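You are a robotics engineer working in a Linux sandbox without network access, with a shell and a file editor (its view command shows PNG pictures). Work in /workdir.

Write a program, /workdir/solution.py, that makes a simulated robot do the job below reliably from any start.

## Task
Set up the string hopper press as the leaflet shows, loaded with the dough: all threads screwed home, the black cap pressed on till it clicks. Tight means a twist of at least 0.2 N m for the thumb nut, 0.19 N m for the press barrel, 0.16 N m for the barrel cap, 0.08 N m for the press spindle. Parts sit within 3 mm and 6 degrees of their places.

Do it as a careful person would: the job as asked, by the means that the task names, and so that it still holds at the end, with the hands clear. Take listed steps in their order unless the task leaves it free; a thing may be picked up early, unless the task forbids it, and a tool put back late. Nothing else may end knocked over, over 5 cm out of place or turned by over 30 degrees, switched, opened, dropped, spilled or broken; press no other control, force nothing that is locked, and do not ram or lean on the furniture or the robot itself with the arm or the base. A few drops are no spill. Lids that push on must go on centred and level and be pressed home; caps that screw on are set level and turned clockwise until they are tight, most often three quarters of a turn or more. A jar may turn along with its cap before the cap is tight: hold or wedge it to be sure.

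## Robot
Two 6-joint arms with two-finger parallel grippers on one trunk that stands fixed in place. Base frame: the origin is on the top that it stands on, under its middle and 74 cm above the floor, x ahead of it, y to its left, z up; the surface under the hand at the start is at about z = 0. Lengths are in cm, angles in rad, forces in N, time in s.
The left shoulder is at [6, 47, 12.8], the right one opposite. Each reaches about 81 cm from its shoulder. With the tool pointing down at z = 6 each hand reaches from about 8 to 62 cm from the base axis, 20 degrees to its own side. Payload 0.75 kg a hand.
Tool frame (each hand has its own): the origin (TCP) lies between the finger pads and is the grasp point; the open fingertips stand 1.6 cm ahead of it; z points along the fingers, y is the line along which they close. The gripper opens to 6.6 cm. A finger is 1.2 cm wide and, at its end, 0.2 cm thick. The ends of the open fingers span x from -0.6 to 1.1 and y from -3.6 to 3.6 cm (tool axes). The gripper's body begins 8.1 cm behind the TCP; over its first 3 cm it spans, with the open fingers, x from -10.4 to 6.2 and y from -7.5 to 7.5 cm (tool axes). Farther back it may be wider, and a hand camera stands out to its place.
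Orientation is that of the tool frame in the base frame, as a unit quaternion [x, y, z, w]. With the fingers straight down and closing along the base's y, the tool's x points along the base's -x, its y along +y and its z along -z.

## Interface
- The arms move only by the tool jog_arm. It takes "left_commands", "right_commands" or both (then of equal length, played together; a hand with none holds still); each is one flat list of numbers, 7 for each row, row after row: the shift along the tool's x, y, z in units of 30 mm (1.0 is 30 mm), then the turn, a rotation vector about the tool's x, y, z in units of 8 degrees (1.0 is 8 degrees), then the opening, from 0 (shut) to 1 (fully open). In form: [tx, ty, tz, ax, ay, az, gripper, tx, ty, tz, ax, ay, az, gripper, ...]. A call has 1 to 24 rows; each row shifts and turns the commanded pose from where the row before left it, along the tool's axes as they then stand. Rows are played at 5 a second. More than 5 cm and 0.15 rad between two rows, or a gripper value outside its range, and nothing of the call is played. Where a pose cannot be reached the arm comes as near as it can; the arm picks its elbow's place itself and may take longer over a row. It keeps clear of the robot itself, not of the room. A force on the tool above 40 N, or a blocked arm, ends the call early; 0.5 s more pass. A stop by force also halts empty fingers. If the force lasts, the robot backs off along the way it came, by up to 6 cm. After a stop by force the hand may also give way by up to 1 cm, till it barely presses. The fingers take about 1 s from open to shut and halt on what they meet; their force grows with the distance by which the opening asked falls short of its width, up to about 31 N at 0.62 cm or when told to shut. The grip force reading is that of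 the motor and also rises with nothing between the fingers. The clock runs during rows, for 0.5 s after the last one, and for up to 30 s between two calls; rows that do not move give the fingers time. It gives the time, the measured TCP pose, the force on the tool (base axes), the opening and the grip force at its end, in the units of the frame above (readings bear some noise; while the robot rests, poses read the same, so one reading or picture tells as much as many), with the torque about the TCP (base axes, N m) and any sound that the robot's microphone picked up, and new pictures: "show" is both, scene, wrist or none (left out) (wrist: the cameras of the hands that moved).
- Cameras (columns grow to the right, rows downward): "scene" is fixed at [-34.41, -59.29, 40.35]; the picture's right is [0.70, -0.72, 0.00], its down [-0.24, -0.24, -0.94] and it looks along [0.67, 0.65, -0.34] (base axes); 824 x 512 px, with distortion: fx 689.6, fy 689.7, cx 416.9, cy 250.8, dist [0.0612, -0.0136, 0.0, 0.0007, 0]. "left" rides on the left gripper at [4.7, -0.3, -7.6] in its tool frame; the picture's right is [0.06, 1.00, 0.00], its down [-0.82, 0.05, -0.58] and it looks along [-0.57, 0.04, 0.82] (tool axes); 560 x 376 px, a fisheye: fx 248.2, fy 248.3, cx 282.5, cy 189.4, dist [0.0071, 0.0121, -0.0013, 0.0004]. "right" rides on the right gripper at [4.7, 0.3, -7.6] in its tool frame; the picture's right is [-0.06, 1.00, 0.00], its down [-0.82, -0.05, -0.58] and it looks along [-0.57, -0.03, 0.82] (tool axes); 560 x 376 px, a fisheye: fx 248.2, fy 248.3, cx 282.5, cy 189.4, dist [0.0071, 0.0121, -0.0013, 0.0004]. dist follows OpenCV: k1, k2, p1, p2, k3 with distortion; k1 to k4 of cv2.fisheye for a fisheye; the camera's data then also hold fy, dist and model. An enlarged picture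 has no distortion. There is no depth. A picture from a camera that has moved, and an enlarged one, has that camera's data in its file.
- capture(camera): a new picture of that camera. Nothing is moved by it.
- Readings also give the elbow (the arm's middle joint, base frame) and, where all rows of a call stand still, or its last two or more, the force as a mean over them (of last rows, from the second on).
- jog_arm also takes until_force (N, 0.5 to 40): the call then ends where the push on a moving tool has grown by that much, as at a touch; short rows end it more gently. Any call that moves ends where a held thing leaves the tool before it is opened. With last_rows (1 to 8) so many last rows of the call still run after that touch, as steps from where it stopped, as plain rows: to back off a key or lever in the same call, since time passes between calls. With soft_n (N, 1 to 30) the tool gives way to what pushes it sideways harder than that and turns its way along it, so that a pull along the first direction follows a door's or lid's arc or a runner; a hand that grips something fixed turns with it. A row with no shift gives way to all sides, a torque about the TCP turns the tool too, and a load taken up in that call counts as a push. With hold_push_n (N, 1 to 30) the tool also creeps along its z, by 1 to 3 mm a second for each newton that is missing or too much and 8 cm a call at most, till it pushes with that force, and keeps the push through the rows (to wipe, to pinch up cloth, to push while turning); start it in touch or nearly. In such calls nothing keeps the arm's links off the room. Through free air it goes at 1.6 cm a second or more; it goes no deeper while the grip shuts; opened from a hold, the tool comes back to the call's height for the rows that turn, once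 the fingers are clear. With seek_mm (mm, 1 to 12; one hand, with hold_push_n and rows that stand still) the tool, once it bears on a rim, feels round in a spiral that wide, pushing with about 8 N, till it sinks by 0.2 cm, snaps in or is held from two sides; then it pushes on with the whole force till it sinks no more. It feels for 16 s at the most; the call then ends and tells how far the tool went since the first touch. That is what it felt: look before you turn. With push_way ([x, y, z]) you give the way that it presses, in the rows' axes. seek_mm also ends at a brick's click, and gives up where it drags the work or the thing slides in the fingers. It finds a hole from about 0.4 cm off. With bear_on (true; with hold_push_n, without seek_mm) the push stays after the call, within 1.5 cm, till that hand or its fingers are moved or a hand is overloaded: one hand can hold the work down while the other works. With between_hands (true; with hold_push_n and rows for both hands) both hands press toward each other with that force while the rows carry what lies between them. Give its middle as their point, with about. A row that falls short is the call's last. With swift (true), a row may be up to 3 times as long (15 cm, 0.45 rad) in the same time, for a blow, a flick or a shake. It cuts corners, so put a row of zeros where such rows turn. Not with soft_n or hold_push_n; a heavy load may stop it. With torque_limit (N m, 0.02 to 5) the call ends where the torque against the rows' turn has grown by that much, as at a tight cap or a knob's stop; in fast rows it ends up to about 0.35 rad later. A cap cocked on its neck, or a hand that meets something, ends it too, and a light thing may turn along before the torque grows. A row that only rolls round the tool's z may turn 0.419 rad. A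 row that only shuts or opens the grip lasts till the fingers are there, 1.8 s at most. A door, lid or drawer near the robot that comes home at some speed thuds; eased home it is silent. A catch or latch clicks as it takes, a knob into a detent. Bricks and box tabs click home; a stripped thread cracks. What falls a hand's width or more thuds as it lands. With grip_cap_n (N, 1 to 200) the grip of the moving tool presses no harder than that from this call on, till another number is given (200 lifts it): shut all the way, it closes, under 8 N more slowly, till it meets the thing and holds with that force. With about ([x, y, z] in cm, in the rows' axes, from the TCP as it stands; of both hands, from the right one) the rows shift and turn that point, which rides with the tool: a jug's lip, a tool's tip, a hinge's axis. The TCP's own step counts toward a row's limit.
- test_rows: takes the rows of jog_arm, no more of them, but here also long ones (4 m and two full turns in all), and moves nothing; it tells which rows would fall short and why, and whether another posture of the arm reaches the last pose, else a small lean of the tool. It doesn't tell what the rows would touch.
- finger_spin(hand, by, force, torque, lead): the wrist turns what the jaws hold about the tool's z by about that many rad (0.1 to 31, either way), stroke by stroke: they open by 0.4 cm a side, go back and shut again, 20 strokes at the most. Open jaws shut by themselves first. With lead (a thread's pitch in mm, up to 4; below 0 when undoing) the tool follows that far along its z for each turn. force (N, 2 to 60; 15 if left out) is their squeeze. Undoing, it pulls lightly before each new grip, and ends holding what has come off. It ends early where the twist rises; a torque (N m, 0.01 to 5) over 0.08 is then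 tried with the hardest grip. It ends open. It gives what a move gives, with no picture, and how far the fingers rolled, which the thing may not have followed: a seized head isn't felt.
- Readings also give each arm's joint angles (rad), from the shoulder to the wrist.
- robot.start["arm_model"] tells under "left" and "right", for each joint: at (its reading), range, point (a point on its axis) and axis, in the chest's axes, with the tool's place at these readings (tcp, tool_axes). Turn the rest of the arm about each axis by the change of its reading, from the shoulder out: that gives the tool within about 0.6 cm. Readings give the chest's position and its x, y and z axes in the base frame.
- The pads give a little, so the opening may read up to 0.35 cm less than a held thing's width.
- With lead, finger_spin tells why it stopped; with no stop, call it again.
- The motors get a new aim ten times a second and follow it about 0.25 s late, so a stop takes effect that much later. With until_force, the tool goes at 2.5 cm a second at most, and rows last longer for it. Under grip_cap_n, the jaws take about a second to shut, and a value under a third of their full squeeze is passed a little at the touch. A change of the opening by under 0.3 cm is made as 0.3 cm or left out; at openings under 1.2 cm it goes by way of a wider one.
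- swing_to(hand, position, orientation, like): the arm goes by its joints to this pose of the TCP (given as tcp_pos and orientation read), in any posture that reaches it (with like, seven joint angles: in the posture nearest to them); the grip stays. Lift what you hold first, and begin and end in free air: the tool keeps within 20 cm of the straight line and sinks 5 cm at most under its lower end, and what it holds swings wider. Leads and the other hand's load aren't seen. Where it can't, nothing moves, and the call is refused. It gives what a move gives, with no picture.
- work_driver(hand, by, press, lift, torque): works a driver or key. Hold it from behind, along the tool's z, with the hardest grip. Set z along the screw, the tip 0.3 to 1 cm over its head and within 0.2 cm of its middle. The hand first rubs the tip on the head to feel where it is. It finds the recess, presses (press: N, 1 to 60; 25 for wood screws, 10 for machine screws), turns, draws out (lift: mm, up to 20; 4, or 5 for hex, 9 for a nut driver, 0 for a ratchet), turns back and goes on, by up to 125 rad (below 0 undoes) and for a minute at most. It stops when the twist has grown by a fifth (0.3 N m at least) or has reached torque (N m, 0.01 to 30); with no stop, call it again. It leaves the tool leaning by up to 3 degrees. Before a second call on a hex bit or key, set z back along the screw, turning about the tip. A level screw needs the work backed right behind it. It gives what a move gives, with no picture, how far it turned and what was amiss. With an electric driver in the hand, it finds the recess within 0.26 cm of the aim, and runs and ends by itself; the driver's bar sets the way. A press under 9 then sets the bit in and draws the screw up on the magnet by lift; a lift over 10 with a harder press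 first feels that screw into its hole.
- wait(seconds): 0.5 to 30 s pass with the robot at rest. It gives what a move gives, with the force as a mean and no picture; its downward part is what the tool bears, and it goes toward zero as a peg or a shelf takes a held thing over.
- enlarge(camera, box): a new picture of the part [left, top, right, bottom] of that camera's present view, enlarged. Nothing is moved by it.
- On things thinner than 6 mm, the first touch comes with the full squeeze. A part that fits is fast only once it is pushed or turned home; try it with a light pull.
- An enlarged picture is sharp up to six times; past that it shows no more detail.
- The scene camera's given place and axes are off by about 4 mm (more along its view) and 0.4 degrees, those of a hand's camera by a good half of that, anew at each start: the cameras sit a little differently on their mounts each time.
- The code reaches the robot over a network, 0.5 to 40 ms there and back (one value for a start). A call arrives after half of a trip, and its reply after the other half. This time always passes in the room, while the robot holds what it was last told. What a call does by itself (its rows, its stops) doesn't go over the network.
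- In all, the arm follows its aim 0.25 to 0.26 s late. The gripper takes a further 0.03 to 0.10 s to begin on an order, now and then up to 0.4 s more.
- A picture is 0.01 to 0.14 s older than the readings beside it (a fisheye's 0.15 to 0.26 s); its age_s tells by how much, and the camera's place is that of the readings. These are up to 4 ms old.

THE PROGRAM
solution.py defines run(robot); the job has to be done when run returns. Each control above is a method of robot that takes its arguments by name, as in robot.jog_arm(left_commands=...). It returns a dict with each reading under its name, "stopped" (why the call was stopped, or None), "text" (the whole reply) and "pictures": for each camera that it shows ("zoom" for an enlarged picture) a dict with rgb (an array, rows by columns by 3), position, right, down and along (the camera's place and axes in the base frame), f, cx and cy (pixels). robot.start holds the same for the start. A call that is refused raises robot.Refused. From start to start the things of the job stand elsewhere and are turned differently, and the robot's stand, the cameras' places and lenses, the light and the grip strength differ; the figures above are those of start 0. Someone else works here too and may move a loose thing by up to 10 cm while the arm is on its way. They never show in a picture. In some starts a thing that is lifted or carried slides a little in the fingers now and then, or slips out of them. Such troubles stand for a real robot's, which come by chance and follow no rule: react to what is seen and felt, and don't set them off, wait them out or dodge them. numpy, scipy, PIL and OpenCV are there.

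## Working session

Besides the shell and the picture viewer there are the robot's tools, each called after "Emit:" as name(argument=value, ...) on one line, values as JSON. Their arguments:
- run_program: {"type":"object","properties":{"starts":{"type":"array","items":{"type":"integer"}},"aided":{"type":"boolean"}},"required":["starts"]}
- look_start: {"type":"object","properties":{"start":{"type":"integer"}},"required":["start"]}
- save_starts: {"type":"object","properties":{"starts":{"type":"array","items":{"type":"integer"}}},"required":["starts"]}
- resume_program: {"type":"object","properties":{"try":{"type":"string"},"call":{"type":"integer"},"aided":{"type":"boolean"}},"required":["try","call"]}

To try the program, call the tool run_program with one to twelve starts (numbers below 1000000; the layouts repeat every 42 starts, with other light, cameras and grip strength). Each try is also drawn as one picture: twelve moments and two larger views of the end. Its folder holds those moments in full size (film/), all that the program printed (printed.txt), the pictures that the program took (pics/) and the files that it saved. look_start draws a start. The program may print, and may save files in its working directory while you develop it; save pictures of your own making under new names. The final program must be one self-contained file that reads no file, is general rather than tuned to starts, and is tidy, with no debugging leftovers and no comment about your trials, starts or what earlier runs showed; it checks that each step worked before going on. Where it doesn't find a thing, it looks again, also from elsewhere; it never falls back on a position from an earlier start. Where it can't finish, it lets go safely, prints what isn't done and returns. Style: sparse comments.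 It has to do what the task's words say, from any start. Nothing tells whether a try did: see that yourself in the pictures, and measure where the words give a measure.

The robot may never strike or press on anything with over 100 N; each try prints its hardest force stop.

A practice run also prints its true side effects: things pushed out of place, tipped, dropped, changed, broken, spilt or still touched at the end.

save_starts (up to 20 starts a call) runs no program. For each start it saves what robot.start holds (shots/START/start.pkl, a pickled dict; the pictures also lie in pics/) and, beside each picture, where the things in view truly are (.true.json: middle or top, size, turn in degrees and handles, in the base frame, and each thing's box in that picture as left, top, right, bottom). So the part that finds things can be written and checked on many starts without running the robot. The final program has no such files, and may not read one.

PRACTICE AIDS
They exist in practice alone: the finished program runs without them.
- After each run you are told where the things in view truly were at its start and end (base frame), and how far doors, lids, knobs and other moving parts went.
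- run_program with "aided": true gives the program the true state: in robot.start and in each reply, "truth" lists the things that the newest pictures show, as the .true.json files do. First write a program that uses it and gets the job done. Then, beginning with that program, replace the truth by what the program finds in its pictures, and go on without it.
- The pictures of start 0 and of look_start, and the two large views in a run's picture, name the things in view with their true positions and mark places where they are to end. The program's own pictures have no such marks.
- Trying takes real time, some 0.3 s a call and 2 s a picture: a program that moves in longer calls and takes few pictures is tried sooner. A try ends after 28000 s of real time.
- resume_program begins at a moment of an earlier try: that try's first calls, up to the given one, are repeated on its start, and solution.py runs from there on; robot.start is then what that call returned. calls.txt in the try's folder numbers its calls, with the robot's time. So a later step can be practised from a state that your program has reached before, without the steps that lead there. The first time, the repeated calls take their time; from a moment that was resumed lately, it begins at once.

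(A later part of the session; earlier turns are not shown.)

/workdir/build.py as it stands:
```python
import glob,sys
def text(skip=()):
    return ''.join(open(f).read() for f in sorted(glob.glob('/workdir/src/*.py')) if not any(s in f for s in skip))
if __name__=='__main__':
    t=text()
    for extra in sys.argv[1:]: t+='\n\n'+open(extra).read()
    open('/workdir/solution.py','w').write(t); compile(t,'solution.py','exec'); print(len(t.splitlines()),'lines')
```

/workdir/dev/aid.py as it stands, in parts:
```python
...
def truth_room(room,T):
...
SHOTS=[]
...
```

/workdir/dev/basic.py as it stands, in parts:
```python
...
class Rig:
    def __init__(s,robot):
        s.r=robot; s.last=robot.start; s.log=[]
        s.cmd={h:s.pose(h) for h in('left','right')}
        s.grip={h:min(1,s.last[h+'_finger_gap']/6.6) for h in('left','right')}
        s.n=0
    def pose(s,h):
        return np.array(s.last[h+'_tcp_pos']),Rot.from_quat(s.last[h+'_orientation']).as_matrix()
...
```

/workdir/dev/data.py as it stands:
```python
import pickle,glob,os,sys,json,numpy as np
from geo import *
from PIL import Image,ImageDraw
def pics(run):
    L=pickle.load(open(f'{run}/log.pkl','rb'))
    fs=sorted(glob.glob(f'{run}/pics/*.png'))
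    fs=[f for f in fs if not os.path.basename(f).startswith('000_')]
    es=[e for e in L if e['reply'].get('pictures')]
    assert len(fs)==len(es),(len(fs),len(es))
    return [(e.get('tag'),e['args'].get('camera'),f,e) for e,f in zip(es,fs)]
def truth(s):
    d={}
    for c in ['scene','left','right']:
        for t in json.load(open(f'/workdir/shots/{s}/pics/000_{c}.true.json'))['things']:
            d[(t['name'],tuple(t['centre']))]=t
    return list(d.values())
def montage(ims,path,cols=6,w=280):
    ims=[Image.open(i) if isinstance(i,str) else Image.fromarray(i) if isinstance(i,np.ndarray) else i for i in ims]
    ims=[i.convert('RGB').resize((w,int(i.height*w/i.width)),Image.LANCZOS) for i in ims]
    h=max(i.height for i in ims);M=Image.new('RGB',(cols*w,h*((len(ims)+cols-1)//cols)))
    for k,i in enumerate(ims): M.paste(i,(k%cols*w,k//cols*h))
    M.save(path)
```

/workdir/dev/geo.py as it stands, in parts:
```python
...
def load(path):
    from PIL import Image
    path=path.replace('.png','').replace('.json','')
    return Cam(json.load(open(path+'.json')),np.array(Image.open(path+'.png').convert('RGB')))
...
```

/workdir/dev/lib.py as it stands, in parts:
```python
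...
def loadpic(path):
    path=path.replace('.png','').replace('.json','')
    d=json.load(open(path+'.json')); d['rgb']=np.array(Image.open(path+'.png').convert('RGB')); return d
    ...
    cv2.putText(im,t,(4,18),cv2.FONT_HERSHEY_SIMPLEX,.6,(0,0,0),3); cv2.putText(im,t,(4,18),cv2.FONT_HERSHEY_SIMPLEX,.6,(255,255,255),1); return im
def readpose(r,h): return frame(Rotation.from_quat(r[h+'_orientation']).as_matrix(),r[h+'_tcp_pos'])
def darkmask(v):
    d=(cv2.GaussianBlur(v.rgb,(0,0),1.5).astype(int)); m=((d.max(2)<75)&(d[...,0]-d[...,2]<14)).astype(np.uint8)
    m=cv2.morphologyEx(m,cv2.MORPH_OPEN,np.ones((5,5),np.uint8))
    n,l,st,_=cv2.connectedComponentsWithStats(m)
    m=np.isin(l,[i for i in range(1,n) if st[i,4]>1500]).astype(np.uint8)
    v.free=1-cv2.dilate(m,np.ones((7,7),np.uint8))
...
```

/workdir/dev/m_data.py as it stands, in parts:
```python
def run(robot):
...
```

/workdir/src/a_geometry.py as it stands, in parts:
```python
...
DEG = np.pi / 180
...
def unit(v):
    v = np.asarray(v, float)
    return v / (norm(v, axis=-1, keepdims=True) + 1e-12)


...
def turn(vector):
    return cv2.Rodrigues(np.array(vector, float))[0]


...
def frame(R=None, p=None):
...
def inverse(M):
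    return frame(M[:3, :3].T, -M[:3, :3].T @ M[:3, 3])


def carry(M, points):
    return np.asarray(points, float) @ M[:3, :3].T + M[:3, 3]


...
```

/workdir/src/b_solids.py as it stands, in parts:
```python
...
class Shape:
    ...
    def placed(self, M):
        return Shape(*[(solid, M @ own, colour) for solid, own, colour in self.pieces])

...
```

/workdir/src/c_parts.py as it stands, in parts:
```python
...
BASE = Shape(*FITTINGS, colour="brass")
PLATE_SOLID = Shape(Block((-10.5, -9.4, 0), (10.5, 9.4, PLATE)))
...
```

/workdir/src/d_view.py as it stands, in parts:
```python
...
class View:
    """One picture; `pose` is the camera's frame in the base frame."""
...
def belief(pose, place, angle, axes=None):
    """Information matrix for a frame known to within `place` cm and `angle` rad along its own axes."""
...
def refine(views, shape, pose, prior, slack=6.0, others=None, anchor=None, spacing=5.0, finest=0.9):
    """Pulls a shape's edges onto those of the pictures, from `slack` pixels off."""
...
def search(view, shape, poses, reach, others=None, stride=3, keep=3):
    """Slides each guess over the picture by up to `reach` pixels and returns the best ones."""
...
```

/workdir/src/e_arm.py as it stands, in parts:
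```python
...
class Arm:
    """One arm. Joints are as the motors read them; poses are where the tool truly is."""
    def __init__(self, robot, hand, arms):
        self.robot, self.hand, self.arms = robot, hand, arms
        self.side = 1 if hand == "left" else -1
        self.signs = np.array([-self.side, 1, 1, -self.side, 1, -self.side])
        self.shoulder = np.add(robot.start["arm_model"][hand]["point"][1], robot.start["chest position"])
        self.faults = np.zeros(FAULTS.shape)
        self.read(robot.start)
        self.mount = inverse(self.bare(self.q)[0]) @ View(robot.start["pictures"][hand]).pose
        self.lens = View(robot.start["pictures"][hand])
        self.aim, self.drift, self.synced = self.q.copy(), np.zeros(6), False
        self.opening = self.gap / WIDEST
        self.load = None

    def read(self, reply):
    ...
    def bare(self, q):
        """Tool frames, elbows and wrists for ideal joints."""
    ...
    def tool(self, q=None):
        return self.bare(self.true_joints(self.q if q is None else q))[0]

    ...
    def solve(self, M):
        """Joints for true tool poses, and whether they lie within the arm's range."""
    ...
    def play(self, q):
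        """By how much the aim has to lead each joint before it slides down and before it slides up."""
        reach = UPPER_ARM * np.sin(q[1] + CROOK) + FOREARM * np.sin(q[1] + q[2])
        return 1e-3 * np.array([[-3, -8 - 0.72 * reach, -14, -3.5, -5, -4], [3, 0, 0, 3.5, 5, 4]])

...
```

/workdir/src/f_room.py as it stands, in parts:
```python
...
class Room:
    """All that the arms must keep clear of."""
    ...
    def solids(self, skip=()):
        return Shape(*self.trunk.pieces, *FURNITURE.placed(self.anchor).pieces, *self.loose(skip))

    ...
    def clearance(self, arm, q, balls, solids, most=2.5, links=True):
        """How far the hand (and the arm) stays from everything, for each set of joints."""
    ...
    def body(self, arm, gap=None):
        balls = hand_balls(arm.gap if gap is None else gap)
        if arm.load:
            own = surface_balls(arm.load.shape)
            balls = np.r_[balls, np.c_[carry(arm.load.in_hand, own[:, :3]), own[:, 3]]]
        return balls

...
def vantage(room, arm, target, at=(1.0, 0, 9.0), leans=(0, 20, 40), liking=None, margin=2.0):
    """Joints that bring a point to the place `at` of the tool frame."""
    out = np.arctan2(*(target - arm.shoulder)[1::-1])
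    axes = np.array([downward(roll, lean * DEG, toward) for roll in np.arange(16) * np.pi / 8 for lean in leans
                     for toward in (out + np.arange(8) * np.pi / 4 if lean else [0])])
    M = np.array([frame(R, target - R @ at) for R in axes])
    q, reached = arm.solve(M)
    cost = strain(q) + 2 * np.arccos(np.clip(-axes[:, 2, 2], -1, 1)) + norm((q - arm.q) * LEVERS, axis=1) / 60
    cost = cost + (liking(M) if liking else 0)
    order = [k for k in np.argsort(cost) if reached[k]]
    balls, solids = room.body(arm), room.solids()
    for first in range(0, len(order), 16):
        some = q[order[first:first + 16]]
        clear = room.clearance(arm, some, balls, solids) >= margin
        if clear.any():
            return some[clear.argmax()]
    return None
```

Emit:
run_program(starts=[2,3,7,8,12,17], aided=true)

```text
start 2: the program ran to its end; ended at 23 s after 28 calls; force stops 0; side effects: none; picture: runs/012_start2/film.png
truly, at the start (base frame, cm): press base middle [41.2, 7.4, 4.5], turned -91.0 degrees; steel saucer middle [34.5, 42.0, 1.9], turned -90.0 degrees; press bridge middle [46.0, 37.5, 2.6], turned -90.0 degrees; steel disc middle [22.8, -9.7, 1.5], turned 123.0 degrees; star disc middle [22.2, 44.4, 1.5], turned 77.0 degrees; ribbon disc middle [23.1, 23.0, 1.5], turned 124.0 degrees; noodle disc middle [3.9, 22.0, 0.6], turned 108.0 degrees; dough roll middle [22.9, -18.5, 3.3], turned 5.0 degrees; press piston middle [21.7, -30.8, 2.3], turned 57.0 degrees; hand wheel middle [34.0, -11.7, 1.7], turned -11.0 degrees; thumb nut middle [38.9, 30.8, 1.8], turned -117.0 degrees; thumb nut middle [36.5, 25.1, 1.8], turned 102.0 degrees; press barrel middle [44.4, -11.4, 3.6], turned -127.0 degrees;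 barrel cap middle [30.2, -27.3, 2.6], turned -70.0 degrees; press spindle middle [32.8, -45.7, 1.3], turned -76.0 degrees; wheel cap middle [40.8, -31.6, 1.7], turned -73.0 degrees
truly, at the end (base frame, cm): press base middle [41.2, 7.4, 4.5], turned -91.0 degrees; steel saucer middle [34.5, 42.0, 1.9], turned -90.0 degrees; press bridge middle [46.0, 37.5, 2.6], turned -90.0 degrees; steel disc middle [22.8, -9.7, 1.5], turned 123.0 degrees; star disc middle [22.2, 44.4, 1.5], turned 77.0 degrees; ribbon disc middle [23.1, 23.0, 1.5], turned 124.0 degrees; noodle disc middle [3.9, 22.0, 0.6], turned 108.0 degrees; dough roll middle [22.9, -18.5, 3.3], turned 5.0 degrees; press piston middle [21.7, -30.8, 2.3], turned 57.0 degrees; hand wheel middle [34.0, -11.7, 1.7], turned -11.0 degrees; thumb nut middle [38.9, 30.8, 1.8], turned -117.0 degrees; thumb nut middle [36.5, 25.1, 1.8], turned 102.0 degrees; press barrel middle [44.4, -11.4, 3.6], turned -127.0 degrees; barrel cap middle [30.2, -27.3, 2.6], turned -70.0 degrees; press spindle middle [32.8, -45.7, 1.3], turned -76.0 degrees; wheel cap middle [40.8, -31.6, 1.7], turned -73.0 degrees
done 16

start 3: the program ran to its end; ended at 22 s after 28 calls; force stops 0; side effects: none; picture: runs/012_start3/film.png
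truly, at the start (base frame, cm): press base middle [37.7, -4.0, 4.5], turned 10.0 degrees; steel saucer middle [29.2, 32.6, 1.9], turned -171.0 degrees; press bridge middle [46.0, 27.5, 2.6], turned -90.0 degrees; steel disc middle [20.9, -20.0, 1.5], turned 126.0 degrees; star disc middle [5.2, 28.6, 0.6], turned 129.0 degrees; ribbon disc middle [6.5, 15.7, 0.6], turned 126.0 degrees; noodle disc middle [14.1, 17.2, 0.6], turned 107.0 degrees; dough roll middle [38.8, -36.7, 3.3], turned -3.0 degrees; press piston middle [22.3, -45.8, 2.1], turned -145.0 degrees; hand wheel middle [35.6, -22.3, 1.7], turned 67.0 degrees; thumb nut middle [35.9, 23.4, 1.8], turned -55.0 degrees; thumb nut middle [37.3, 14.2, 1.8], turned 173.0 degrees; press barrel middle [45.3, -22.7, 5.2], turned 90.0 degrees; barrel cap middle [45.3, -31.5, 2.6], turned 90.0 degrees; press spindle middle [26.8, -36.8, 2.2], turned 8.0 degrees; wheel cap middle [37.5, -42.9, 1.7], turned -105.0 degrees
truly, at the end (base frame, cm): press base middle [37.7, -4.0, 4.5], turned 10.0 degrees; steel saucer middle [29.2, 32.6, 1.9], turned -171.0 degrees; press bridge middle [46.0, 27.5, 2.6], turned -90.0 degrees; steel disc middle [20.9, -20.0, 1.5], turned 126.0 degrees; star disc middle [5.2, 28.6, 0.6], turned 129.0 degrees; ribbon disc middle [6.5, 15.7, 0.6], turned 126.0 degrees; noodle disc middle [14.1, 17.2, 0.6], turned 107.0 degrees; dough roll middle [38.8, -36.7, 3.3], turned -3.0 degrees; press piston middle [22.3, -45.8, 2.1], turned -145.0 degrees; hand wheel middle [35.6, -22.3, 1.7], turned 67.0 degrees; thumb nut middle [35.9, 23.4, 1.8], turned -55.0 degrees; thumb nut middle [37.3, 14.2, 1.8], turned 173.0 degrees; press barrel middle [45.3, -22.7, 5.2], turned 90.0 degrees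; barrel cap middle [45.3, -31.5, 2.6], turned 90.0 degrees; press spindle middle [26.8, -36.8, 2.2], turned 8.0 degrees; wheel cap middle [37.5, -42.9, 1.7], turned -105.0 degrees
done 16

start 7: the program ran to its end; ended at 23 s after 28 calls; force stops 0; side effects: none; picture: runs/012_start7/film.png
truly, at the start (base frame, cm): press base middle [30.4, 6.8, 4.5], turned -179.0 degrees; steel saucer middle [33.7, 45.5, 1.9], turned 12.0 degrees; press bridge middle [45.9, 36.1, 2.6], turned -89.0 degrees; steel disc middle [21.1, -13.7, 1.5], turned 59.0 degrees; star disc middle [13.9, 29.5, 0.6], turned 61.0 degrees; ribbon disc middle [22.9, 34.4, 1.5], turned 129.0 degrees; noodle disc middle [11.8, 20.4, 0.6], turned 135.0 degrees; dough roll middle [27.8, -4.9, 2.6], turned -126.0 degrees; press piston middle [34.5, -8.1, 2.1], turned 146.0 degrees; hand wheel middle [34.0, -20.8, 1.7], turned 89.0 degrees; thumb nut middle [36.9, 30.0, 1.8], turned 74.0 degrees; thumb nut middle [37.8, 21.6, 1.8], turned 72.0 degrees; press barrel middle [44.9, -14.4, 5.2], turned 85.0 degrees; barrel cap middle [47.3, -25.4, 2.6], turned -22.0 degrees; press spindle middle [38.4, -32.1, 2.2], turned -66.0 degrees; wheel cap middle [33.6, -30.9, 1.7], turned 161.0 degrees
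truly, at the end (base frame, cm): press base middle [30.4, 6.8, 4.5], turned -179.0 degrees; steel saucer middle [33.7, 45.5, 1.9], turned 12.0 degrees; press bridge middle [45.9, 36.1, 2.6], turned -89.0 degrees; steel disc middle [21.1, -13.7, 1.5], turned 59.0 degrees; star disc middle [13.9, 29.5, 0.6], turned 61.0 degrees; ribbon disc middle [22.9, 34.4, 1.5], turned 129.0 degrees; noodle disc middle [11.8, 20.4, 0.6], turned 135.0 degrees; dough roll middle [27.8, -4.9, 2.6], turned -126.0 degrees; press piston middle [34.5, -8.1, 2.1], turned 146.0 degrees; hand wheel middle [34.0, -20.8, 1.7], turned 89.0 degrees; thumb nut middle [36.9, 30.0, 1.8], turned 74.0 degrees; thumb nut middle [37.8, 21.6, 1.8], turned 72.0 degrees; press barrel middle [44.9, -14.4, 5.2], turned 85.0 degrees; barrel cap middle [47.3, -25.4, 2.6], turned -22.0 degrees; press spindle middle [38.4, -32.1, 2.2], turned -66.0 degrees; wheel cap middle [33.6, -30.9, 1.7], turned 161.0 degrees
done 16

start 8: the program ran to its end; ended at 24 s after 28 calls; force stops 0; side effects: none; picture: runs/012_start8/film.png
truly, at the start (base frame, cm): press base middle [33.7, 6.1, 4.5], turned -90.0 degrees; steel saucer middle [34.5, 42.0, 1.9], turned -90.0 degrees; press bridge middle [46.0, 37.5, 2.6], turned -90.0 degrees; steel disc middle [19.6, -24.4, 1.2], turned -107.0 degrees; star disc middle [13.8, 34.2, 0.6], turned 85.0 degrees; ribbon disc middle [15.9, 25.2, 0.6], turned 68.0 degrees; noodle disc middle [28.9, 21.9, 1.5], turned -163.0 degrees; dough roll middle [33.9, -22.7, 3.3], turned -105.0 degrees; press piston middle [24.5, -36.3, 1.9], turned 34.0 degrees; hand wheel middle [36.4, -13.6, 1.7], turned 171.0 degrees; thumb nut middle [37.4, 32.0,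 1.8], turned -152.0 degrees; thumb nut middle [40.3, 18.5, 1.4], turned 1.0 degrees; press barrel middle [45.3, -12.7, 5.2], turned 90.0 degrees; barrel cap middle [45.2, -23.6, 2.6], turned 128.0 degrees; press spindle middle [13.3, -19.0, 1.3], turned 28.0 degrees; wheel cap middle [33.2, -32.1, 1.7], turned 93.0 degrees
truly, at the end (base frame, cm): press base middle [33.7, 6.1, 4.5], turned -90.0 degrees; steel saucer middle [34.5, 42.0, 1.9], turned -90.0 degrees; press bridge middle [46.0, 37.5, 2.6], turned -90.0 degrees; steel disc middle [19.6, -24.4, 1.2], turned -107.0 degrees; star disc middle [13.8, 34.2, 0.6], turned 85.0 degrees; ribbon disc middle [15.9, 25.2, 0.6], turned 68.0 degrees; noodle disc middle [28.9, 21.9, 1.5], turned -163.0 degrees; dough roll middle [33.9, -22.7, 3.3], turned -105.0 degrees; press piston middle [24.5, -36.3, 1.9], turned 34.0 degrees; hand wheel middle [36.4, -13.6, 1.7], turned 171.0 degrees; thumb nut middle [37.4, 32.0, 1.8], turned -152.0 degrees; thumb nut middle [40.3, 18.5, 1.4], turned 1.0 degrees; press barrel middle [45.3, -12.7, 5.2], turned 90.0 degrees; barrel cap middle [45.2, -23.6, 2.6], turned 128.0 degrees; press spindle middle [13.3, -19.0, 1.3], turned 28.0 degrees; wheel cap middle [33.2, -32.1, 1.7], turned 93.0 degrees
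done 16

start 12: the program ran to its end; ended at 23 s after 28 calls; force stops 0; side effects: none; picture: runs/012_start12/film.png
truly, at the start (base frame, cm): press base middle [35.5, 6.8, 4.5], turned -90.0 degrees; steel saucer middle [31.5, 41.4, 1.9], turned -171.0 degrees; press bridge middle [41.0, 37.5, 2.6], turned -90.0 degrees; steel disc middle [20.9, -9.8, 1.5], turned 33.0 degrees; star disc middle [-0.4, 22.9, 0.6], turned -155.0 degrees; ribbon disc middle [18.7, 44.1, 1.5], turned -49.0 degrees; noodle disc middle [9.3, 27.8, 0.6], turned 135.0 degrees; dough roll middle [20.5, -24.3, 3.3], turned -21.0 degrees; press piston middle [44.6, -31.6, 2.3], turned -27.0 degrees; hand wheel middle [30.2, -16.5, 1.7], turned -90.0 degrees; thumb nut middle [29.6, 32.5, 1.8], turned 128.0 degrees; thumb nut middle [40.8, 22.2, 1.8], turned -32.0 degrees; press barrel middle [41.0, -16.7, 3.6], turned 96.0 degrees; barrel cap middle [28.2, -36.3, 2.3], turned 129.0 degrees; press spindle middle [31.0, -26.8, 2.2], turned -179.0 degrees; wheel cap middle [10.6, -9.6, 1.0], turned 112.0 degrees
truly, at the end (base frame, cm): press base middle [35.5, 6.8, 4.5], turned -90.0 degrees; steel saucer middle [31.5, 41.4, 1.9], turned -171.0 degrees; press bridge middle [41.0, 37.5, 2.6], turned -90.0 degrees; steel disc middle [20.9, -9.8, 1.5], turned 33.0 degrees; star disc middle [-0.4, 22.9, 0.6], turned -155.0 degrees; ribbon disc middle [18.7, 44.1, 1.5], turned -49.0 degrees; noodle disc middle [9.3, 27.8, 0.6], turned 135.0 degrees; dough roll middle [20.5, -24.3, 3.3], turned -21.0 degrees; press piston middle [44.6, -31.6, 2.3], turned -27.0 degrees; hand wheel middle [30.2, -16.5, 1.7], turned -90.0 degrees; thumb nut middle [29.6,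 32.5, 1.8], turned 128.0 degrees; thumb nut middle [40.8, 22.2, 1.8], turned -32.0 degrees; press barrel middle [41.0, -16.7, 3.6], turned 96.0 degrees; barrel cap middle [28.2, -36.3, 2.3], turned 129.0 degrees; press spindle middle [31.0, -26.8, 2.2], turned -179.0 degrees; wheel cap middle [10.6, -9.6, 1.0], turned 112.0 degrees
done 16

start 17: the program ran to its end; ended at 20 s after 28 calls; force stops 0; side effects: none; picture: runs/012_start17/film.png
truly, at the start (base frame, cm): press base middle [32.2, -4.5, 4.5], turned 0.0 degrees; steel saucer middle [34.2, 38.3, 1.9], turned 53.0 degrees; press bridge middle [46.0, 27.5, 2.6], turned -90.0 degrees; steel disc middle [22.0, -43.7, 1.5], turned 4.0 degrees; star disc middle [10.8, 13.1, 0.6], turned -9.0 degrees; ribbon disc middle [12.2, 26.1, 0.6], turned -95.0 degrees; noodle disc middle [25.8, 26.5, 1.5], turned 93.0 degrees; dough roll middle [16.8, -30.4, 1.6], turned 92.0 degrees; press piston middle [34.5, -41.3, 2.3], turned 8.0 degrees; hand wheel middle [35.2, -26.5, 1.7], turned -90.0 degrees; thumb nut middle [39.6, 25.4, 1.8], turned -170.0 degrees; thumb nut middle [48.6, -12.7, 0.9], turned 164.0 degrees; press barrel middle [45.3, -22.7, 5.2], turned 90.0 degrees; barrel cap middle [46.7, -32.9, 2.6], turned -5.0 degrees; press spindle middle [28.2, -36.7, 2.2], turned 48.0 degrees; wheel cap middle [39.9, -40.9, 1.7], turned -44.0 degrees
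truly, at the end (base frame, cm): press base middle [32.2, -4.5, 4.5], turned 0.0 degrees; steel saucer middle [34.2, 38.3, 1.9], turned 53.0 degrees; press bridge middle [46.0, 27.5, 2.6], turned -90.0 degrees; steel disc middle [22.0, -43.7, 1.5], turned 4.0 degrees; star disc middle [10.8, 13.1, 0.6], turned -9.0 degrees; ribbon disc middle [12.2, 26.1, 0.6], turned -95.0 degrees; noodle disc middle [25.8, 26.5, 1.5], turned 93.0 degrees; dough roll middle [16.8, -30.4, 1.6], turned 92.0 degrees; press piston middle [34.5, -41.3, 2.3], turned 8.0 degrees; hand wheel middle [35.2, -26.5, 1.7], turned -90.0 degrees; thumb nut middle [39.6, 25.4, 1.8], turned -170.0 degrees; thumb nut middle [48.6, -12.7, 0.9], turned 164.0 degrees; press barrel middle [45.3, -22.7, 5.2], turned 90.0 degrees; barrel cap middle [46.7, -32.9, 2.6], turned -5.0 degrees; press spindle middle [28.2, -36.7, 2.2], turned 48.0 degrees; wheel cap middle [39.9, -40.9, 1.7], turned -44.0 degrees
done 16
```

```bash
cd /workdir && cat > dev/fake.py <<'E'
from lib import *
class Fake:
    """kinematic stand-in: follows rows exactly, pictures are those of the start"""
    class Refused(Exception): pass
    def __init__(s,n):
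        s.start=pickle.load(open(f'/workdir/shots/{n}/start.pkl','rb'));s.start['truth']=truth(n)
        s.state=dict(s.start);s.t=0;s.calls=0;s.pictures=0
        s.k={h:Arm(s,h,[]) for h in('left','right')};s.cmd={h:a.tool() for h,a in s.k.items()}
    def put(s,h,M):
        a=s.k[h];q,ok=a.solve(M);q=q-a.play(q).mean(0);s.cmd[h]=M
        s.state[h+'_joint angles']=np.insert(q*a.signs,2,0);s.state[h+'_tcp_pos']=a.bare(q)[0][:3,3]
    def reply(s,**k): s.calls+=1;return {**s.state,'stopped':None,'text':'','time_s':s.t,**k}
    def jog_arm(s,left_commands=None,right_commands=None,**o):
        for h,c in(('left',left_commands),('right',right_commands)):
            if c is None: continue
            M=s.cmd[h]
            for r in np.reshape(c,(-1,7)): M=M@frame(turn(r[3:6]*8*DEG),r[:3]*3);s.t+=.2
            s.put(h,M);s.state[h+'_finger_gap']=r[6]*6.6
        s.t+=.5;return s.reply()
    def swing_to(s,hand,position,orientation,like=None):
        s.put(hand,frame(Rotation.from_quat(orientation).as_matrix(),position));s.t+=.8;return s.reply()
    def capture(s,camera): s.pictures+=1;return s.reply(pictures={camera:s.start['pictures'][camera]})
    def enlarge(s,camera,box): s.pictures+=1;return s.reply(pictures={'zoom':s.start['pictures'][camera]})
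def rig(n):
    r=Fake(n);arms=[];arms+=[Arm(r,h,arms) for h in('left','right')];return r,arms,Room(arms)
E
mkdir -p /tmp/w && cd /tmp/w && cat > t.py <<'E'
import sys;sys.path.insert(0,'/workdir/dev')
from fake import *
exec(open('/workdir/dev/aid.py').read())
r,arms,room=rig(2);truth_room(room,r.start['truth'])
a=arms[0];print(a.shoulder,a.q)
print(room.clearance(a,a.q,room.body(a),room.solids()),room.clearance(a,a.q,room.body(a),room.solids(),links=False))
print(vantage(room,a,carry(room.base,(0,0,3)),(3,0,15),(0,15,30,45),None,3))
print(vantage(room,a,carry(room.base,(0,0,3)),(3,0,15),(0,15,30,45),None,2))
E
python t.py
```

```text
[ 6.   46.98 12.79] [-0.9    0.272  1.241 -0.002  1.642 -0.899]
[2.5] [2.5]
None
[-0.805  0.558  0.916  0.     1.667 -2.375]
```

```bash
cd /workdir && sed -i 's/clear = room.clearance(arm, some, balls, solids) >= margin/clear = room.clearance(arm, some, balls, solids, margin + 0.1) >= margin/' src/f_room.py && cat > dev/dry.py <<'E'
import sys;sys.path.insert(0,'/workdir/dev')
from fake import *
os.makedirs('/tmp/w',exist_ok=True);os.chdir('/tmp/w')
for f in sys.argv[2:]: exec(compile(open('/workdir/'+f).read(),f,'exec'))
for n in map(int,sys.argv[1].split(',')):
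    r=Fake(n);t=time.time();run(r);print('start',n,'sim',round(r.t),'calls',r.calls,'pics',r.pictures,'cpu',round(time.time()-t,1));SHOTS.clear()
E
python dev/dry.py 2,3,7 dev/aid.py dev/m_data.py
```

```text
done 134
start 2 sim 382 calls 308 pics 134 cpu 3.0
done 134
start 3 sim 377 calls 311 pics 134 cpu 2.9
done 134
start 7 sim 407 calls 315 pics 134 cpu 3.2
```

```bash
cd /workdir && python build.py dev/aid.py dev/m_data.py
```

```text
993 lines
```

Emit:
run_program(starts=[2,3,7,8,17], aided=true)

```text
start 2: the program ran to its end; ended at 394 s after 308 calls; force stops 0; side effects: none; picture: runs/013_start2/film.png
truly, at the start (base frame, cm): press base middle [41.2, 7.4, 4.5], turned -91.0 degrees; steel saucer middle [34.5, 42.0, 1.9], turned -90.0 degrees; press bridge middle [46.0, 37.5, 2.6], turned -90.0 degrees; steel disc middle [22.8, -9.7, 1.5], turned 123.0 degrees; star disc middle [22.2, 44.4, 1.5], turned 77.0 degrees; ribbon disc middle [23.1, 23.0, 1.5], turned 124.0 degrees; noodle disc middle [3.9, 22.0, 0.6], turned 108.0 degrees; dough roll middle [22.9, -18.5, 3.3], turned 5.0 degrees; press piston middle [21.7, -30.8, 2.3], turned 57.0 degrees; hand wheel middle [34.0, -11.7, 1.7], turned -11.0 degrees; thumb nut middle [38.9, 30.8, 1.8], turned -117.0 degrees; thumb nut middle [36.5, 25.1, 1.8], turned 102.0 degrees; press barrel middle [44.4, -11.4, 3.6], turned -127.0 degrees; barrel cap middle [30.2, -27.3, 2.6], turned -70.0 degrees; press spindle middle [32.8, -45.7, 1.3], turned -76.0 degrees; wheel cap middle [40.8, -31.6, 1.7], turned -73.0 degrees
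truly, at the end (base frame, cm): press base middle [41.2, 7.4, 4.5], turned -91.0 degrees; steel saucer middle [34.5, 42.0, 1.9], turned -90.0 degrees; press bridge middle [46.0, 37.5, 2.6], turned -90.0 degrees; steel disc middle [22.8, -9.7, 1.5], turned 123.0 degrees; star disc middle [22.2, 44.4, 1.5], turned 77.0 degrees; ribbon disc middle [23.1, 23.0, 1.5], turned 124.0 degrees; noodle disc middle [3.9, 22.0, 0.6], turned 108.0 degrees; dough roll middle [22.9, -18.5, 3.3], turned 5.0 degrees; press piston middle [21.7, -30.8, 2.3], turned 57.0 degrees; hand wheel middle [34.0, -11.7, 1.7], turned -11.0 degrees; thumb nut middle [38.9, 30.8, 1.8], turned -117.0 degrees; thumb nut middle [36.5, 25.1, 1.8], turned 102.0 degrees; press barrel middle [44.4, -11.4, 3.6], turned -127.0 degrees; barrel cap middle [30.2, -27.3, 2.6], turned -70.0 degrees; press spindle middle [32.8, -45.7, 1.3], turned -76.0 degrees; wheel cap middle [40.8, -31.6, 1.7], turned -73.0 degrees
done 134

start 3: the program ran to its end; ended at 389 s after 311 calls; force stops 0; side effects: none; picture: runs/013_start3/film.png
truly, at the start (base frame, cm): press base middle [37.7, -4.0, 4.5], turned 10.0 degrees; steel saucer middle [29.2, 32.6, 1.9], turned -171.0 degrees; press bridge middle [46.0, 27.5, 2.6], turned -90.0 degrees; steel disc middle [20.9, -20.0, 1.5], turned 126.0 degrees; star disc middle [5.2, 28.6, 0.6], turned 129.0 degrees; ribbon disc middle [6.5, 15.7, 0.6], turned 126.0 degrees; noodle disc middle [14.1, 17.2, 0.6], turned 107.0 degrees; dough roll middle [38.8, -36.7, 3.3], turned -3.0 degrees; press piston middle [22.3, -45.8, 2.1], turned -145.0 degrees; hand wheel middle [35.6, -22.3, 1.7], turned 67.0 degrees; thumb nut middle [35.9, 23.4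, 1.8], turned -55.0 degrees; thumb nut middle [37.3, 14.2, 1.8], turned 173.0 degrees; press barrel middle [45.3, -22.7, 5.2], turned 90.0 degrees; barrel cap middle [45.3, -31.5, 2.6], turned 90.0 degrees; press spindle middle [26.8, -36.8, 2.2], turned 8.0 degrees; wheel cap middle [37.5, -42.9, 1.7], turned -105.0 degrees
truly, at the end (base frame, cm): press base middle [37.7, -4.0, 4.5], turned 10.0 degrees; steel saucer middle [29.2, 32.6, 1.9], turned -171.0 degrees; press bridge middle [46.0, 27.5, 2.6], turned -90.0 degrees; steel disc middle [20.9, -20.0, 1.5], turned 126.0 degrees; star disc middle [5.2, 28.6, 0.6], turned 129.0 degrees; ribbon disc middle [6.5, 15.7, 0.6], turned 126.0 degrees; noodle disc middle [14.1, 17.2, 0.6], turned 107.0 degrees; dough roll middle [38.8, -36.7, 3.3], turned -3.0 degrees; press piston middle [22.3, -45.8, 2.1], turned -145.0 degrees; hand wheel middle [35.6, -22.3, 1.7], turned 67.0 degrees; thumb nut middle [35.9, 23.4, 1.8], turned -55.0 degrees; thumb nut middle [37.3, 14.2, 1.8], turned 173.0 degrees; press barrel middle [45.3, -22.7, 5.2], turned 90.0 degrees; barrel cap middle [45.3, -31.5, 2.6], turned 90.0 degrees; press spindle middle [26.8, -36.8, 2.2], turned 8.0 degrees; wheel cap middle [37.5, -42.9, 1.7], turned -105.0 degrees
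done 134

start 7: the program ran to its end; ended at 418 s after 312 calls; force stops 0; side effects: none; picture: runs/013_start7/film.png
truly, at the start (base frame, cm): press base middle [30.4, 6.8, 4.5], turned -179.0 degrees; steel saucer middle [33.7, 45.5, 1.9], turned 12.0 degrees; press bridge middle [45.9, 36.1, 2.6], turned -89.0 degrees; steel disc middle [21.1, -13.7, 1.5], turned 59.0 degrees; star disc middle [13.9, 29.5, 0.6], turned 61.0 degrees; ribbon disc middle [22.9, 34.4, 1.5], turned 129.0 degrees; noodle disc middle [11.8, 20.4, 0.6], turned 135.0 degrees; dough roll middle [27.8, -4.9, 2.6], turned -126.0 degrees; press piston middle [34.5, -8.1, 2.1], turned 146.0 degrees; hand wheel middle [34.0, -20.8, 1.7], turned 89.0 degrees; thumb nut middle [36.9, 30.0, 1.8], turned 74.0 degrees; thumb nut middle [37.8, 21.6, 1.8], turned 72.0 degrees; press barrel middle [44.9, -14.4, 5.2], turned 85.0 degrees; barrel cap middle [47.3, -25.4, 2.6], turned -22.0 degrees; press spindle middle [38.4, -32.1, 2.2], turned -66.0 degrees; wheel cap middle [33.6, -30.9, 1.7], turned 161.0 degrees
truly, at the end (base frame, cm): press base middle [30.4, 6.8, 4.5], turned -179.0 degrees; steel saucer middle [33.7, 45.5, 1.9], turned 12.0 degrees; press bridge middle [45.9, 36.1, 2.6], turned -89.0 degrees; steel disc middle [21.1, -13.7, 1.5], turned 59.0 degrees; star disc middle [13.9, 29.5, 0.6], turned 61.0 degrees; ribbon disc middle [22.9, 34.4, 1.5], turned 129.0 degrees; noodle disc middle [11.8, 20.4, 0.6], turned 135.0 degrees; dough roll middle [27.8, -4.9, 2.6], turned -126.0 degrees; press piston middle [34.5, -8.1, 2.1], turned 146.0 degrees; hand wheel middle [27.7, -15.3, 1.7], turned 90.0 degrees; thumb nut middle [36.9, 30.0, 1.8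], turned 74.0 degrees; thumb nut middle [37.8, 21.6, 1.8], turned 72.0 degrees; press barrel middle [44.9, -14.4, 5.2], turned 85.0 degrees; barrel cap middle [47.3, -25.4, 2.6], turned -22.0 degrees; press spindle middle [39.2, -31.8, 2.2], turned 5.0 degrees; wheel cap middle [33.6, -30.9, 1.7], turned 161.0 degrees
left the left arm was stopped: out of reach
done 132

start 8: the program ran to its end; ended at 451 s after 314 calls; force stops 0; side effects: none; picture: runs/013_start8/film.png
truly, at the start (base frame, cm): press base middle [33.7, 6.1, 4.5], turned -90.0 degrees; steel saucer middle [34.5, 42.0, 1.9], turned -90.0 degrees; press bridge middle [46.0, 37.5, 2.6], turned -90.0 degrees; steel disc middle [19.6, -24.4, 1.2], turned -107.0 degrees; star disc middle [13.8, 34.2, 0.6], turned 85.0 degrees; ribbon disc middle [15.9, 25.2, 0.6], turned 68.0 degrees; noodle disc middle [28.9, 21.9, 1.5], turned -163.0 degrees; dough roll middle [33.9, -22.7, 3.3], turned -105.0 degrees; press piston middle [24.5, -36.3, 1.9], turned 34.0 degrees; hand wheel middle [36.4, -13.6, 1.7], turned 171.0 degrees; thumb nut middle [37.4, 32.0, 1.8], turned -152.0 degrees; thumb nut middle [40.3, 18.5, 1.4], turned 1.0 degrees; press barrel middle [45.3, -12.7, 5.2], turned 90.0 degrees; barrel cap middle [45.2, -23.6, 2.6], turned 128.0 degrees; press spindle middle [13.3, -19.0, 1.3], turned 28.0 degrees; wheel cap middle [33.2, -32.1, 1.7], turned 93.0 degrees
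truly, at the end (base frame, cm): press base middle [33.7, 6.1, 4.5], turned -90.0 degrees; steel saucer middle [34.5, 42.0, 1.9], turned -90.0 degrees; press bridge middle [46.0, 37.5, 2.6], turned -90.0 degrees; steel disc middle [19.6, -24.4, 1.2], turned -107.0 degrees; star disc middle [13.8, 34.2, 0.6], turned 85.0 degrees; ribbon disc middle [15.9, 25.2, 0.6], turned 68.0 degrees; noodle disc middle [28.9, 21.9, 1.5], turned -163.0 degrees; dough roll middle [33.9, -22.7, 3.3], turned -105.0 degrees; press piston middle [24.5, -36.3, 1.9], turned 34.0 degrees; hand wheel middle [36.4, -13.6, 1.7], turned 171.0 degrees; thumb nut middle [37.4, 32.0, 1.8], turned -152.0 degrees; thumb nut middle [40.3, 18.5, 1.4], turned 1.0 degrees; press barrel middle [45.3, -12.7, 5.2], turned 90.0 degrees; barrel cap middle [45.2, -23.6, 2.6], turned 128.0 degrees; press spindle middle [13.3, -19.0, 1.3], turned 28.0 degrees; wheel cap middle [33.2, -32.1, 1.7], turned 93.0 degrees
left the left arm was stopped: out of reach
done 132

start 17: the program ran to its end; ended at 423 s after 318 calls; force stops 0; side effects: none; picture: runs/013_start17/film.png
truly, at the start (base frame, cm): press base middle [32.2, -4.5, 4.5], turned 0.0 degrees; steel saucer middle [34.2, 38.3, 1.9], turned 53.0 degrees; press bridge middle [46.0, 27.5, 2.6], turned -90.0 degrees; steel disc middle [22.0, -43.7, 1.5], turned 4.0 degrees; star disc middle [10.8, 13.1, 0.6], turned -9.0 degrees; ribbon disc middle [12.2, 26.1, 0.6], turned -95.0 degrees; noodle disc middle [25.8, 26.5, 1.5], turned 93.0 degrees; dough roll middle [16.8, -30.4, 1.6], turned 92.0 degrees; press piston middle [34.5, -41.3, 2.3], turned 8.0 degrees; hand wheel middle [35.2, -26.5, 1.7], turned -90.0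 degrees; thumb nut middle [39.6, 25.4, 1.8], turned -170.0 degrees; thumb nut middle [48.6, -12.7, 0.9], turned 164.0 degrees; press barrel middle [45.3, -22.7, 5.2], turned 90.0 degrees; barrel cap middle [46.7, -32.9, 2.6], turned -5.0 degrees; press spindle middle [28.2, -36.7, 2.2], turned 48.0 degrees; wheel cap middle [39.9, -40.9, 1.7], turned -44.0 degrees
truly, at the end (base frame, cm): press base middle [32.2, -4.5, 4.5], turned 0.0 degrees; steel saucer middle [34.2, 38.3, 1.9], turned 53.0 degrees; press bridge middle [46.0, 27.5, 2.6], turned -90.0 degrees; steel disc middle [22.0, -43.7, 1.5], turned 4.0 degrees; star disc middle [10.8, 13.1, 0.6], turned -9.0 degrees; ribbon disc middle [12.2, 26.1, 0.6], turned -95.0 degrees; noodle disc middle [25.8, 26.5, 1.5], turned 93.0 degrees; dough roll middle [16.8, -30.4, 1.6], turned 92.0 degrees; press piston middle [34.5, -41.3, 2.3], turned 8.0 degrees; hand wheel middle [35.2, -26.5, 1.7], turned -90.0 degrees; thumb nut middle [39.6, 25.4, 1.8], turned -170.0 degrees; thumb nut middle [48.6, -12.7, 0.9], turned 164.0 degrees; press barrel middle [46.2, -23.1, 5.2], turned 69.0 degrees; barrel cap middle [46.7, -32.9, 2.6], turned -5.0 degrees; press spindle middle [28.2, -36.7, 2.2], turned 48.0 degrees; wheel cap middle [39.9, -40.9, 1.7], turned -44.0 degrees
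done 134
```

```bash
cd /workdir && grep -n -i "reach\|stop" runs/013_start{7,8,17}/calls.txt | cut -c1-300 | head; sed -n 40,46p runs/013_start7/calls.txt | cut -c1-250; cat > dev/d13.py <<'E'
from fake import *
exec(open('/workdir/dev/aid.py').read())
def load(run):
    """views of a run with q, gap, tag"""
    S=pickle.load(open(f'/workdir/runs/{run}/shots.pkl','rb'))
    fs=[f for f in sorted(glob.glob(f'/workdir/runs/{run}/pics/*.png'),key=lambda f:int(os.path.basename(f).split('_')[0])) if not os.path.basename(f).startswith('000_')]
    assert len(fs)==len(S),(len(fs),len(S))
    for s,f in zip(S,fs): s['file']=f
    return S
def view(s):
    v=View(loadpic(s['file']));v.q,v.gap=s['q'],s['gap'];return v
def setup(run):
    n=int(run.split('start')[1]);r,arms,room=rig(n);truth_room(room,r.start['truth']);return dict(left=arms[0],right=arms[1]),room,load(run)
E
cd dev && python - <<'E'
from d13 import *
A,room,S=setup('013_start17')
montage([s['file'] for s in S if s['tag']=='finger'][:14],'/tmp/a.png',cols=5,w=340)
print(Image.open(S[3]['file']).size)
E
```

```text
40 32.6 s jog_arm
41 33.5 s jog_arm
42 33.5 s capture
43 38.9 s jog_arm
44 40.6 s jog_arm
45 41.4 s jog_arm
46 41.4 s capture
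(560, 560)
```

View /tmp/a.png

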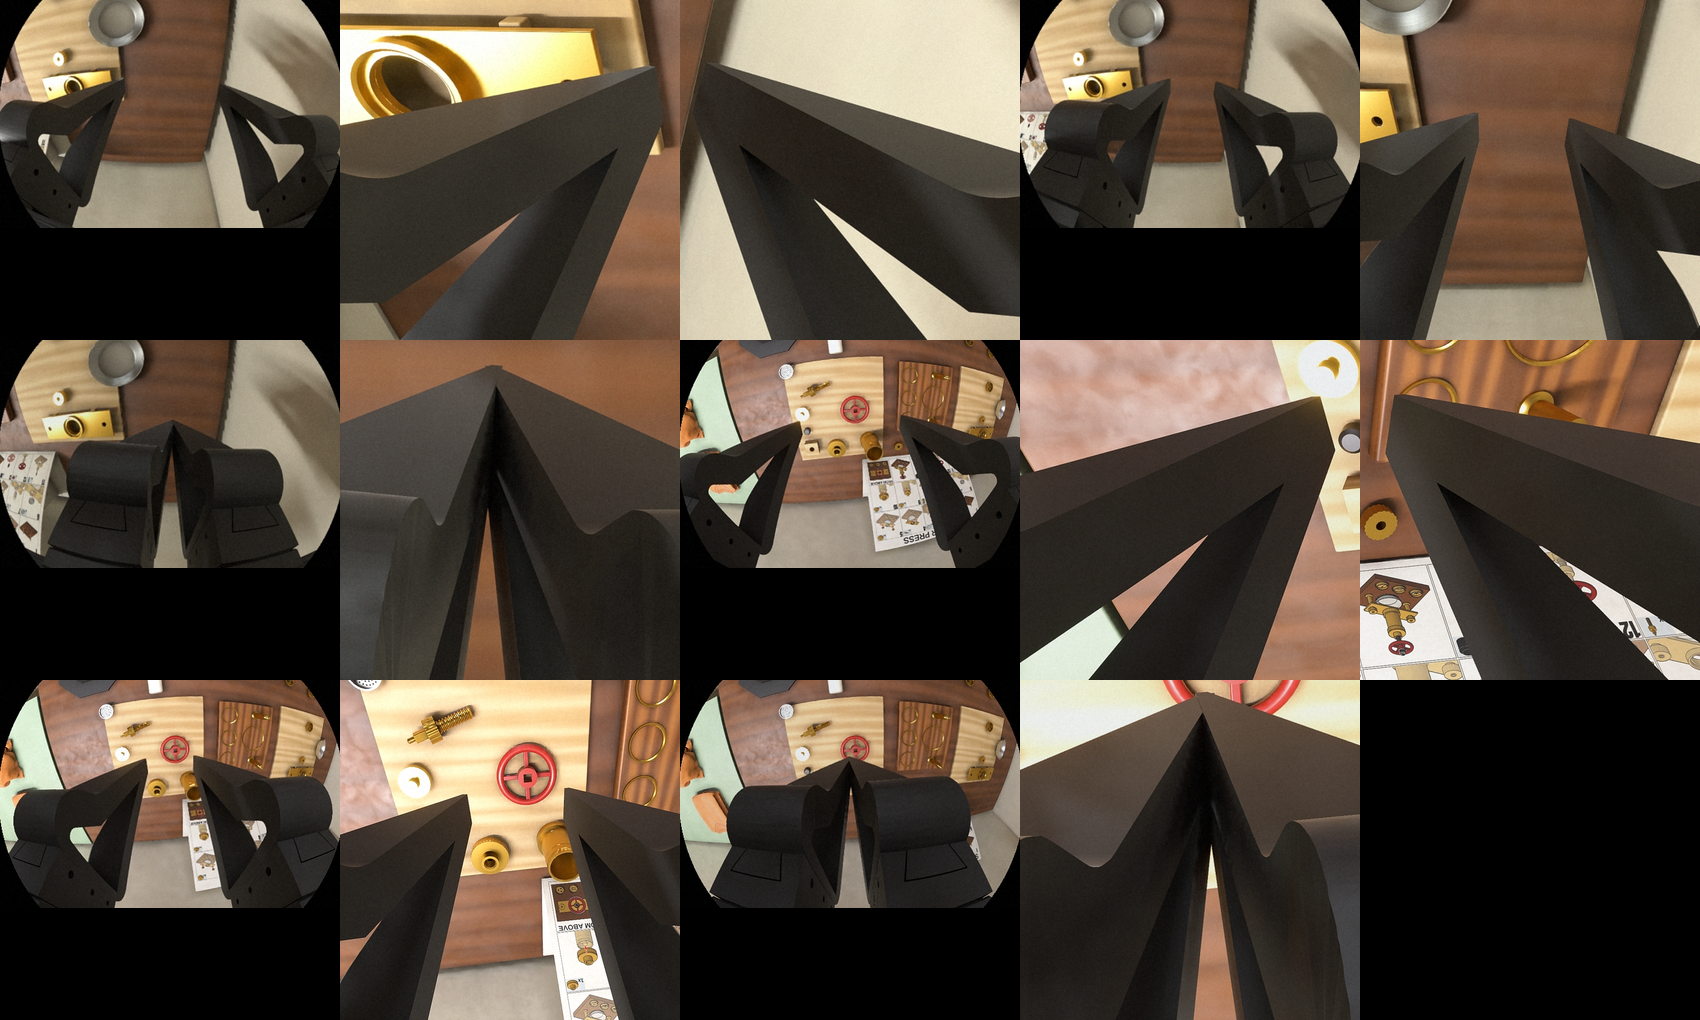

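```bash
cd /workdir/dev && cat > pnp13.py <<'E'
from d13 import *
out={}
for run in ['013_start%d'%n for n in (2,3,7,8,17)]:
    A,room,S=setup(run);rows=[]
    for i,s in enumerate(S):
        if s['zoom'] or s['tag']!='base': continue
        v=view(s);darkmask(v);a=A[s['hand']];v.pose=a.tool(s['q'])@a.mount
        B=room.base;best=None
        mid=carry(B,(0,0,3));ray=unit(mid-v.pose[:3,3])
        poses=[frame(p=mid+ray*d)@frame(turn(ray*r))@frame(p=-mid)@B for r in(-.1,-.05,0,.05,.1) for d in(-1.5,0,1.5)]
        for f in search(v,BASE,poses,45,PLATE_SOLID.placed(B),keep=4):
            g=refine([v],BASE,f.pose,belief(B,3,.15),6)
            if best is None or g.score>best.score: best=g
        if best is None: continue
        rows.append(dict(i=i,hand=s['hand'],q=s['q'],rel=inverse(v.pose)@best.pose,info=best.information,cam=v.pose,score=best.score,count=best.count))
    out[run]=rows;print(run,' '.join('%.2f'%r['score'] for r in rows))
pickle.dump(out,open('/tmp/pnp13.pkl','wb'))
E
time python pnp13.py
```

```text
013_start2 0.60 0.61 0.53 0.61 0.65 0.62 0.60 0.67 0.57 0.60 0.57 0.69 0.64 0.64 0.54 0.59 0.55 0.69 0.69 0.53 0.58 0.52 0.55 0.65 0.55 0.56 0.61 0.65
013_start3 0.69 0.61 0.63 0.64 0.65 0.68 0.65 0.72 0.71 0.66 0.71 0.69 0.62 0.63 0.69 0.62 0.70 0.68 0.67 0.69 0.59 0.70 0.68 0.63 0.63 0.66 0.71 0.60
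013_start7 0.57 0.62 0.56 0.48 0.65 0.60 0.63 0.52 0.58 0.64 0.65 0.63 0.64 0.59 0.70 0.51 0.59 0.52 0.64 0.65 0.55 0.58 0.57 0.45 0.54 0.62 0.71 0.59
013_start8 0.67 0.61 0.62 0.58 0.64 0.61 0.72 0.52 0.63 0.62 0.66 0.61 0.60 0.60 0.60 0.66 0.74 0.59 0.59 0.63 0.55 0.78 0.60 0.76 0.74 0.69 0.59 0.72
013_start17 0.70 0.61 0.59 0.64 0.54 0.64 0.70 0.68 0.60 0.60 0.55 0.59 0.64 0.64 0.61 0.69 0.66 0.71 0.69 0.60 0.63 0.62 0.64 0.69 0.58 0.65 0.65 0.62
real	0m27.919s
user	0m27.413s
sys	0m0.440s
```

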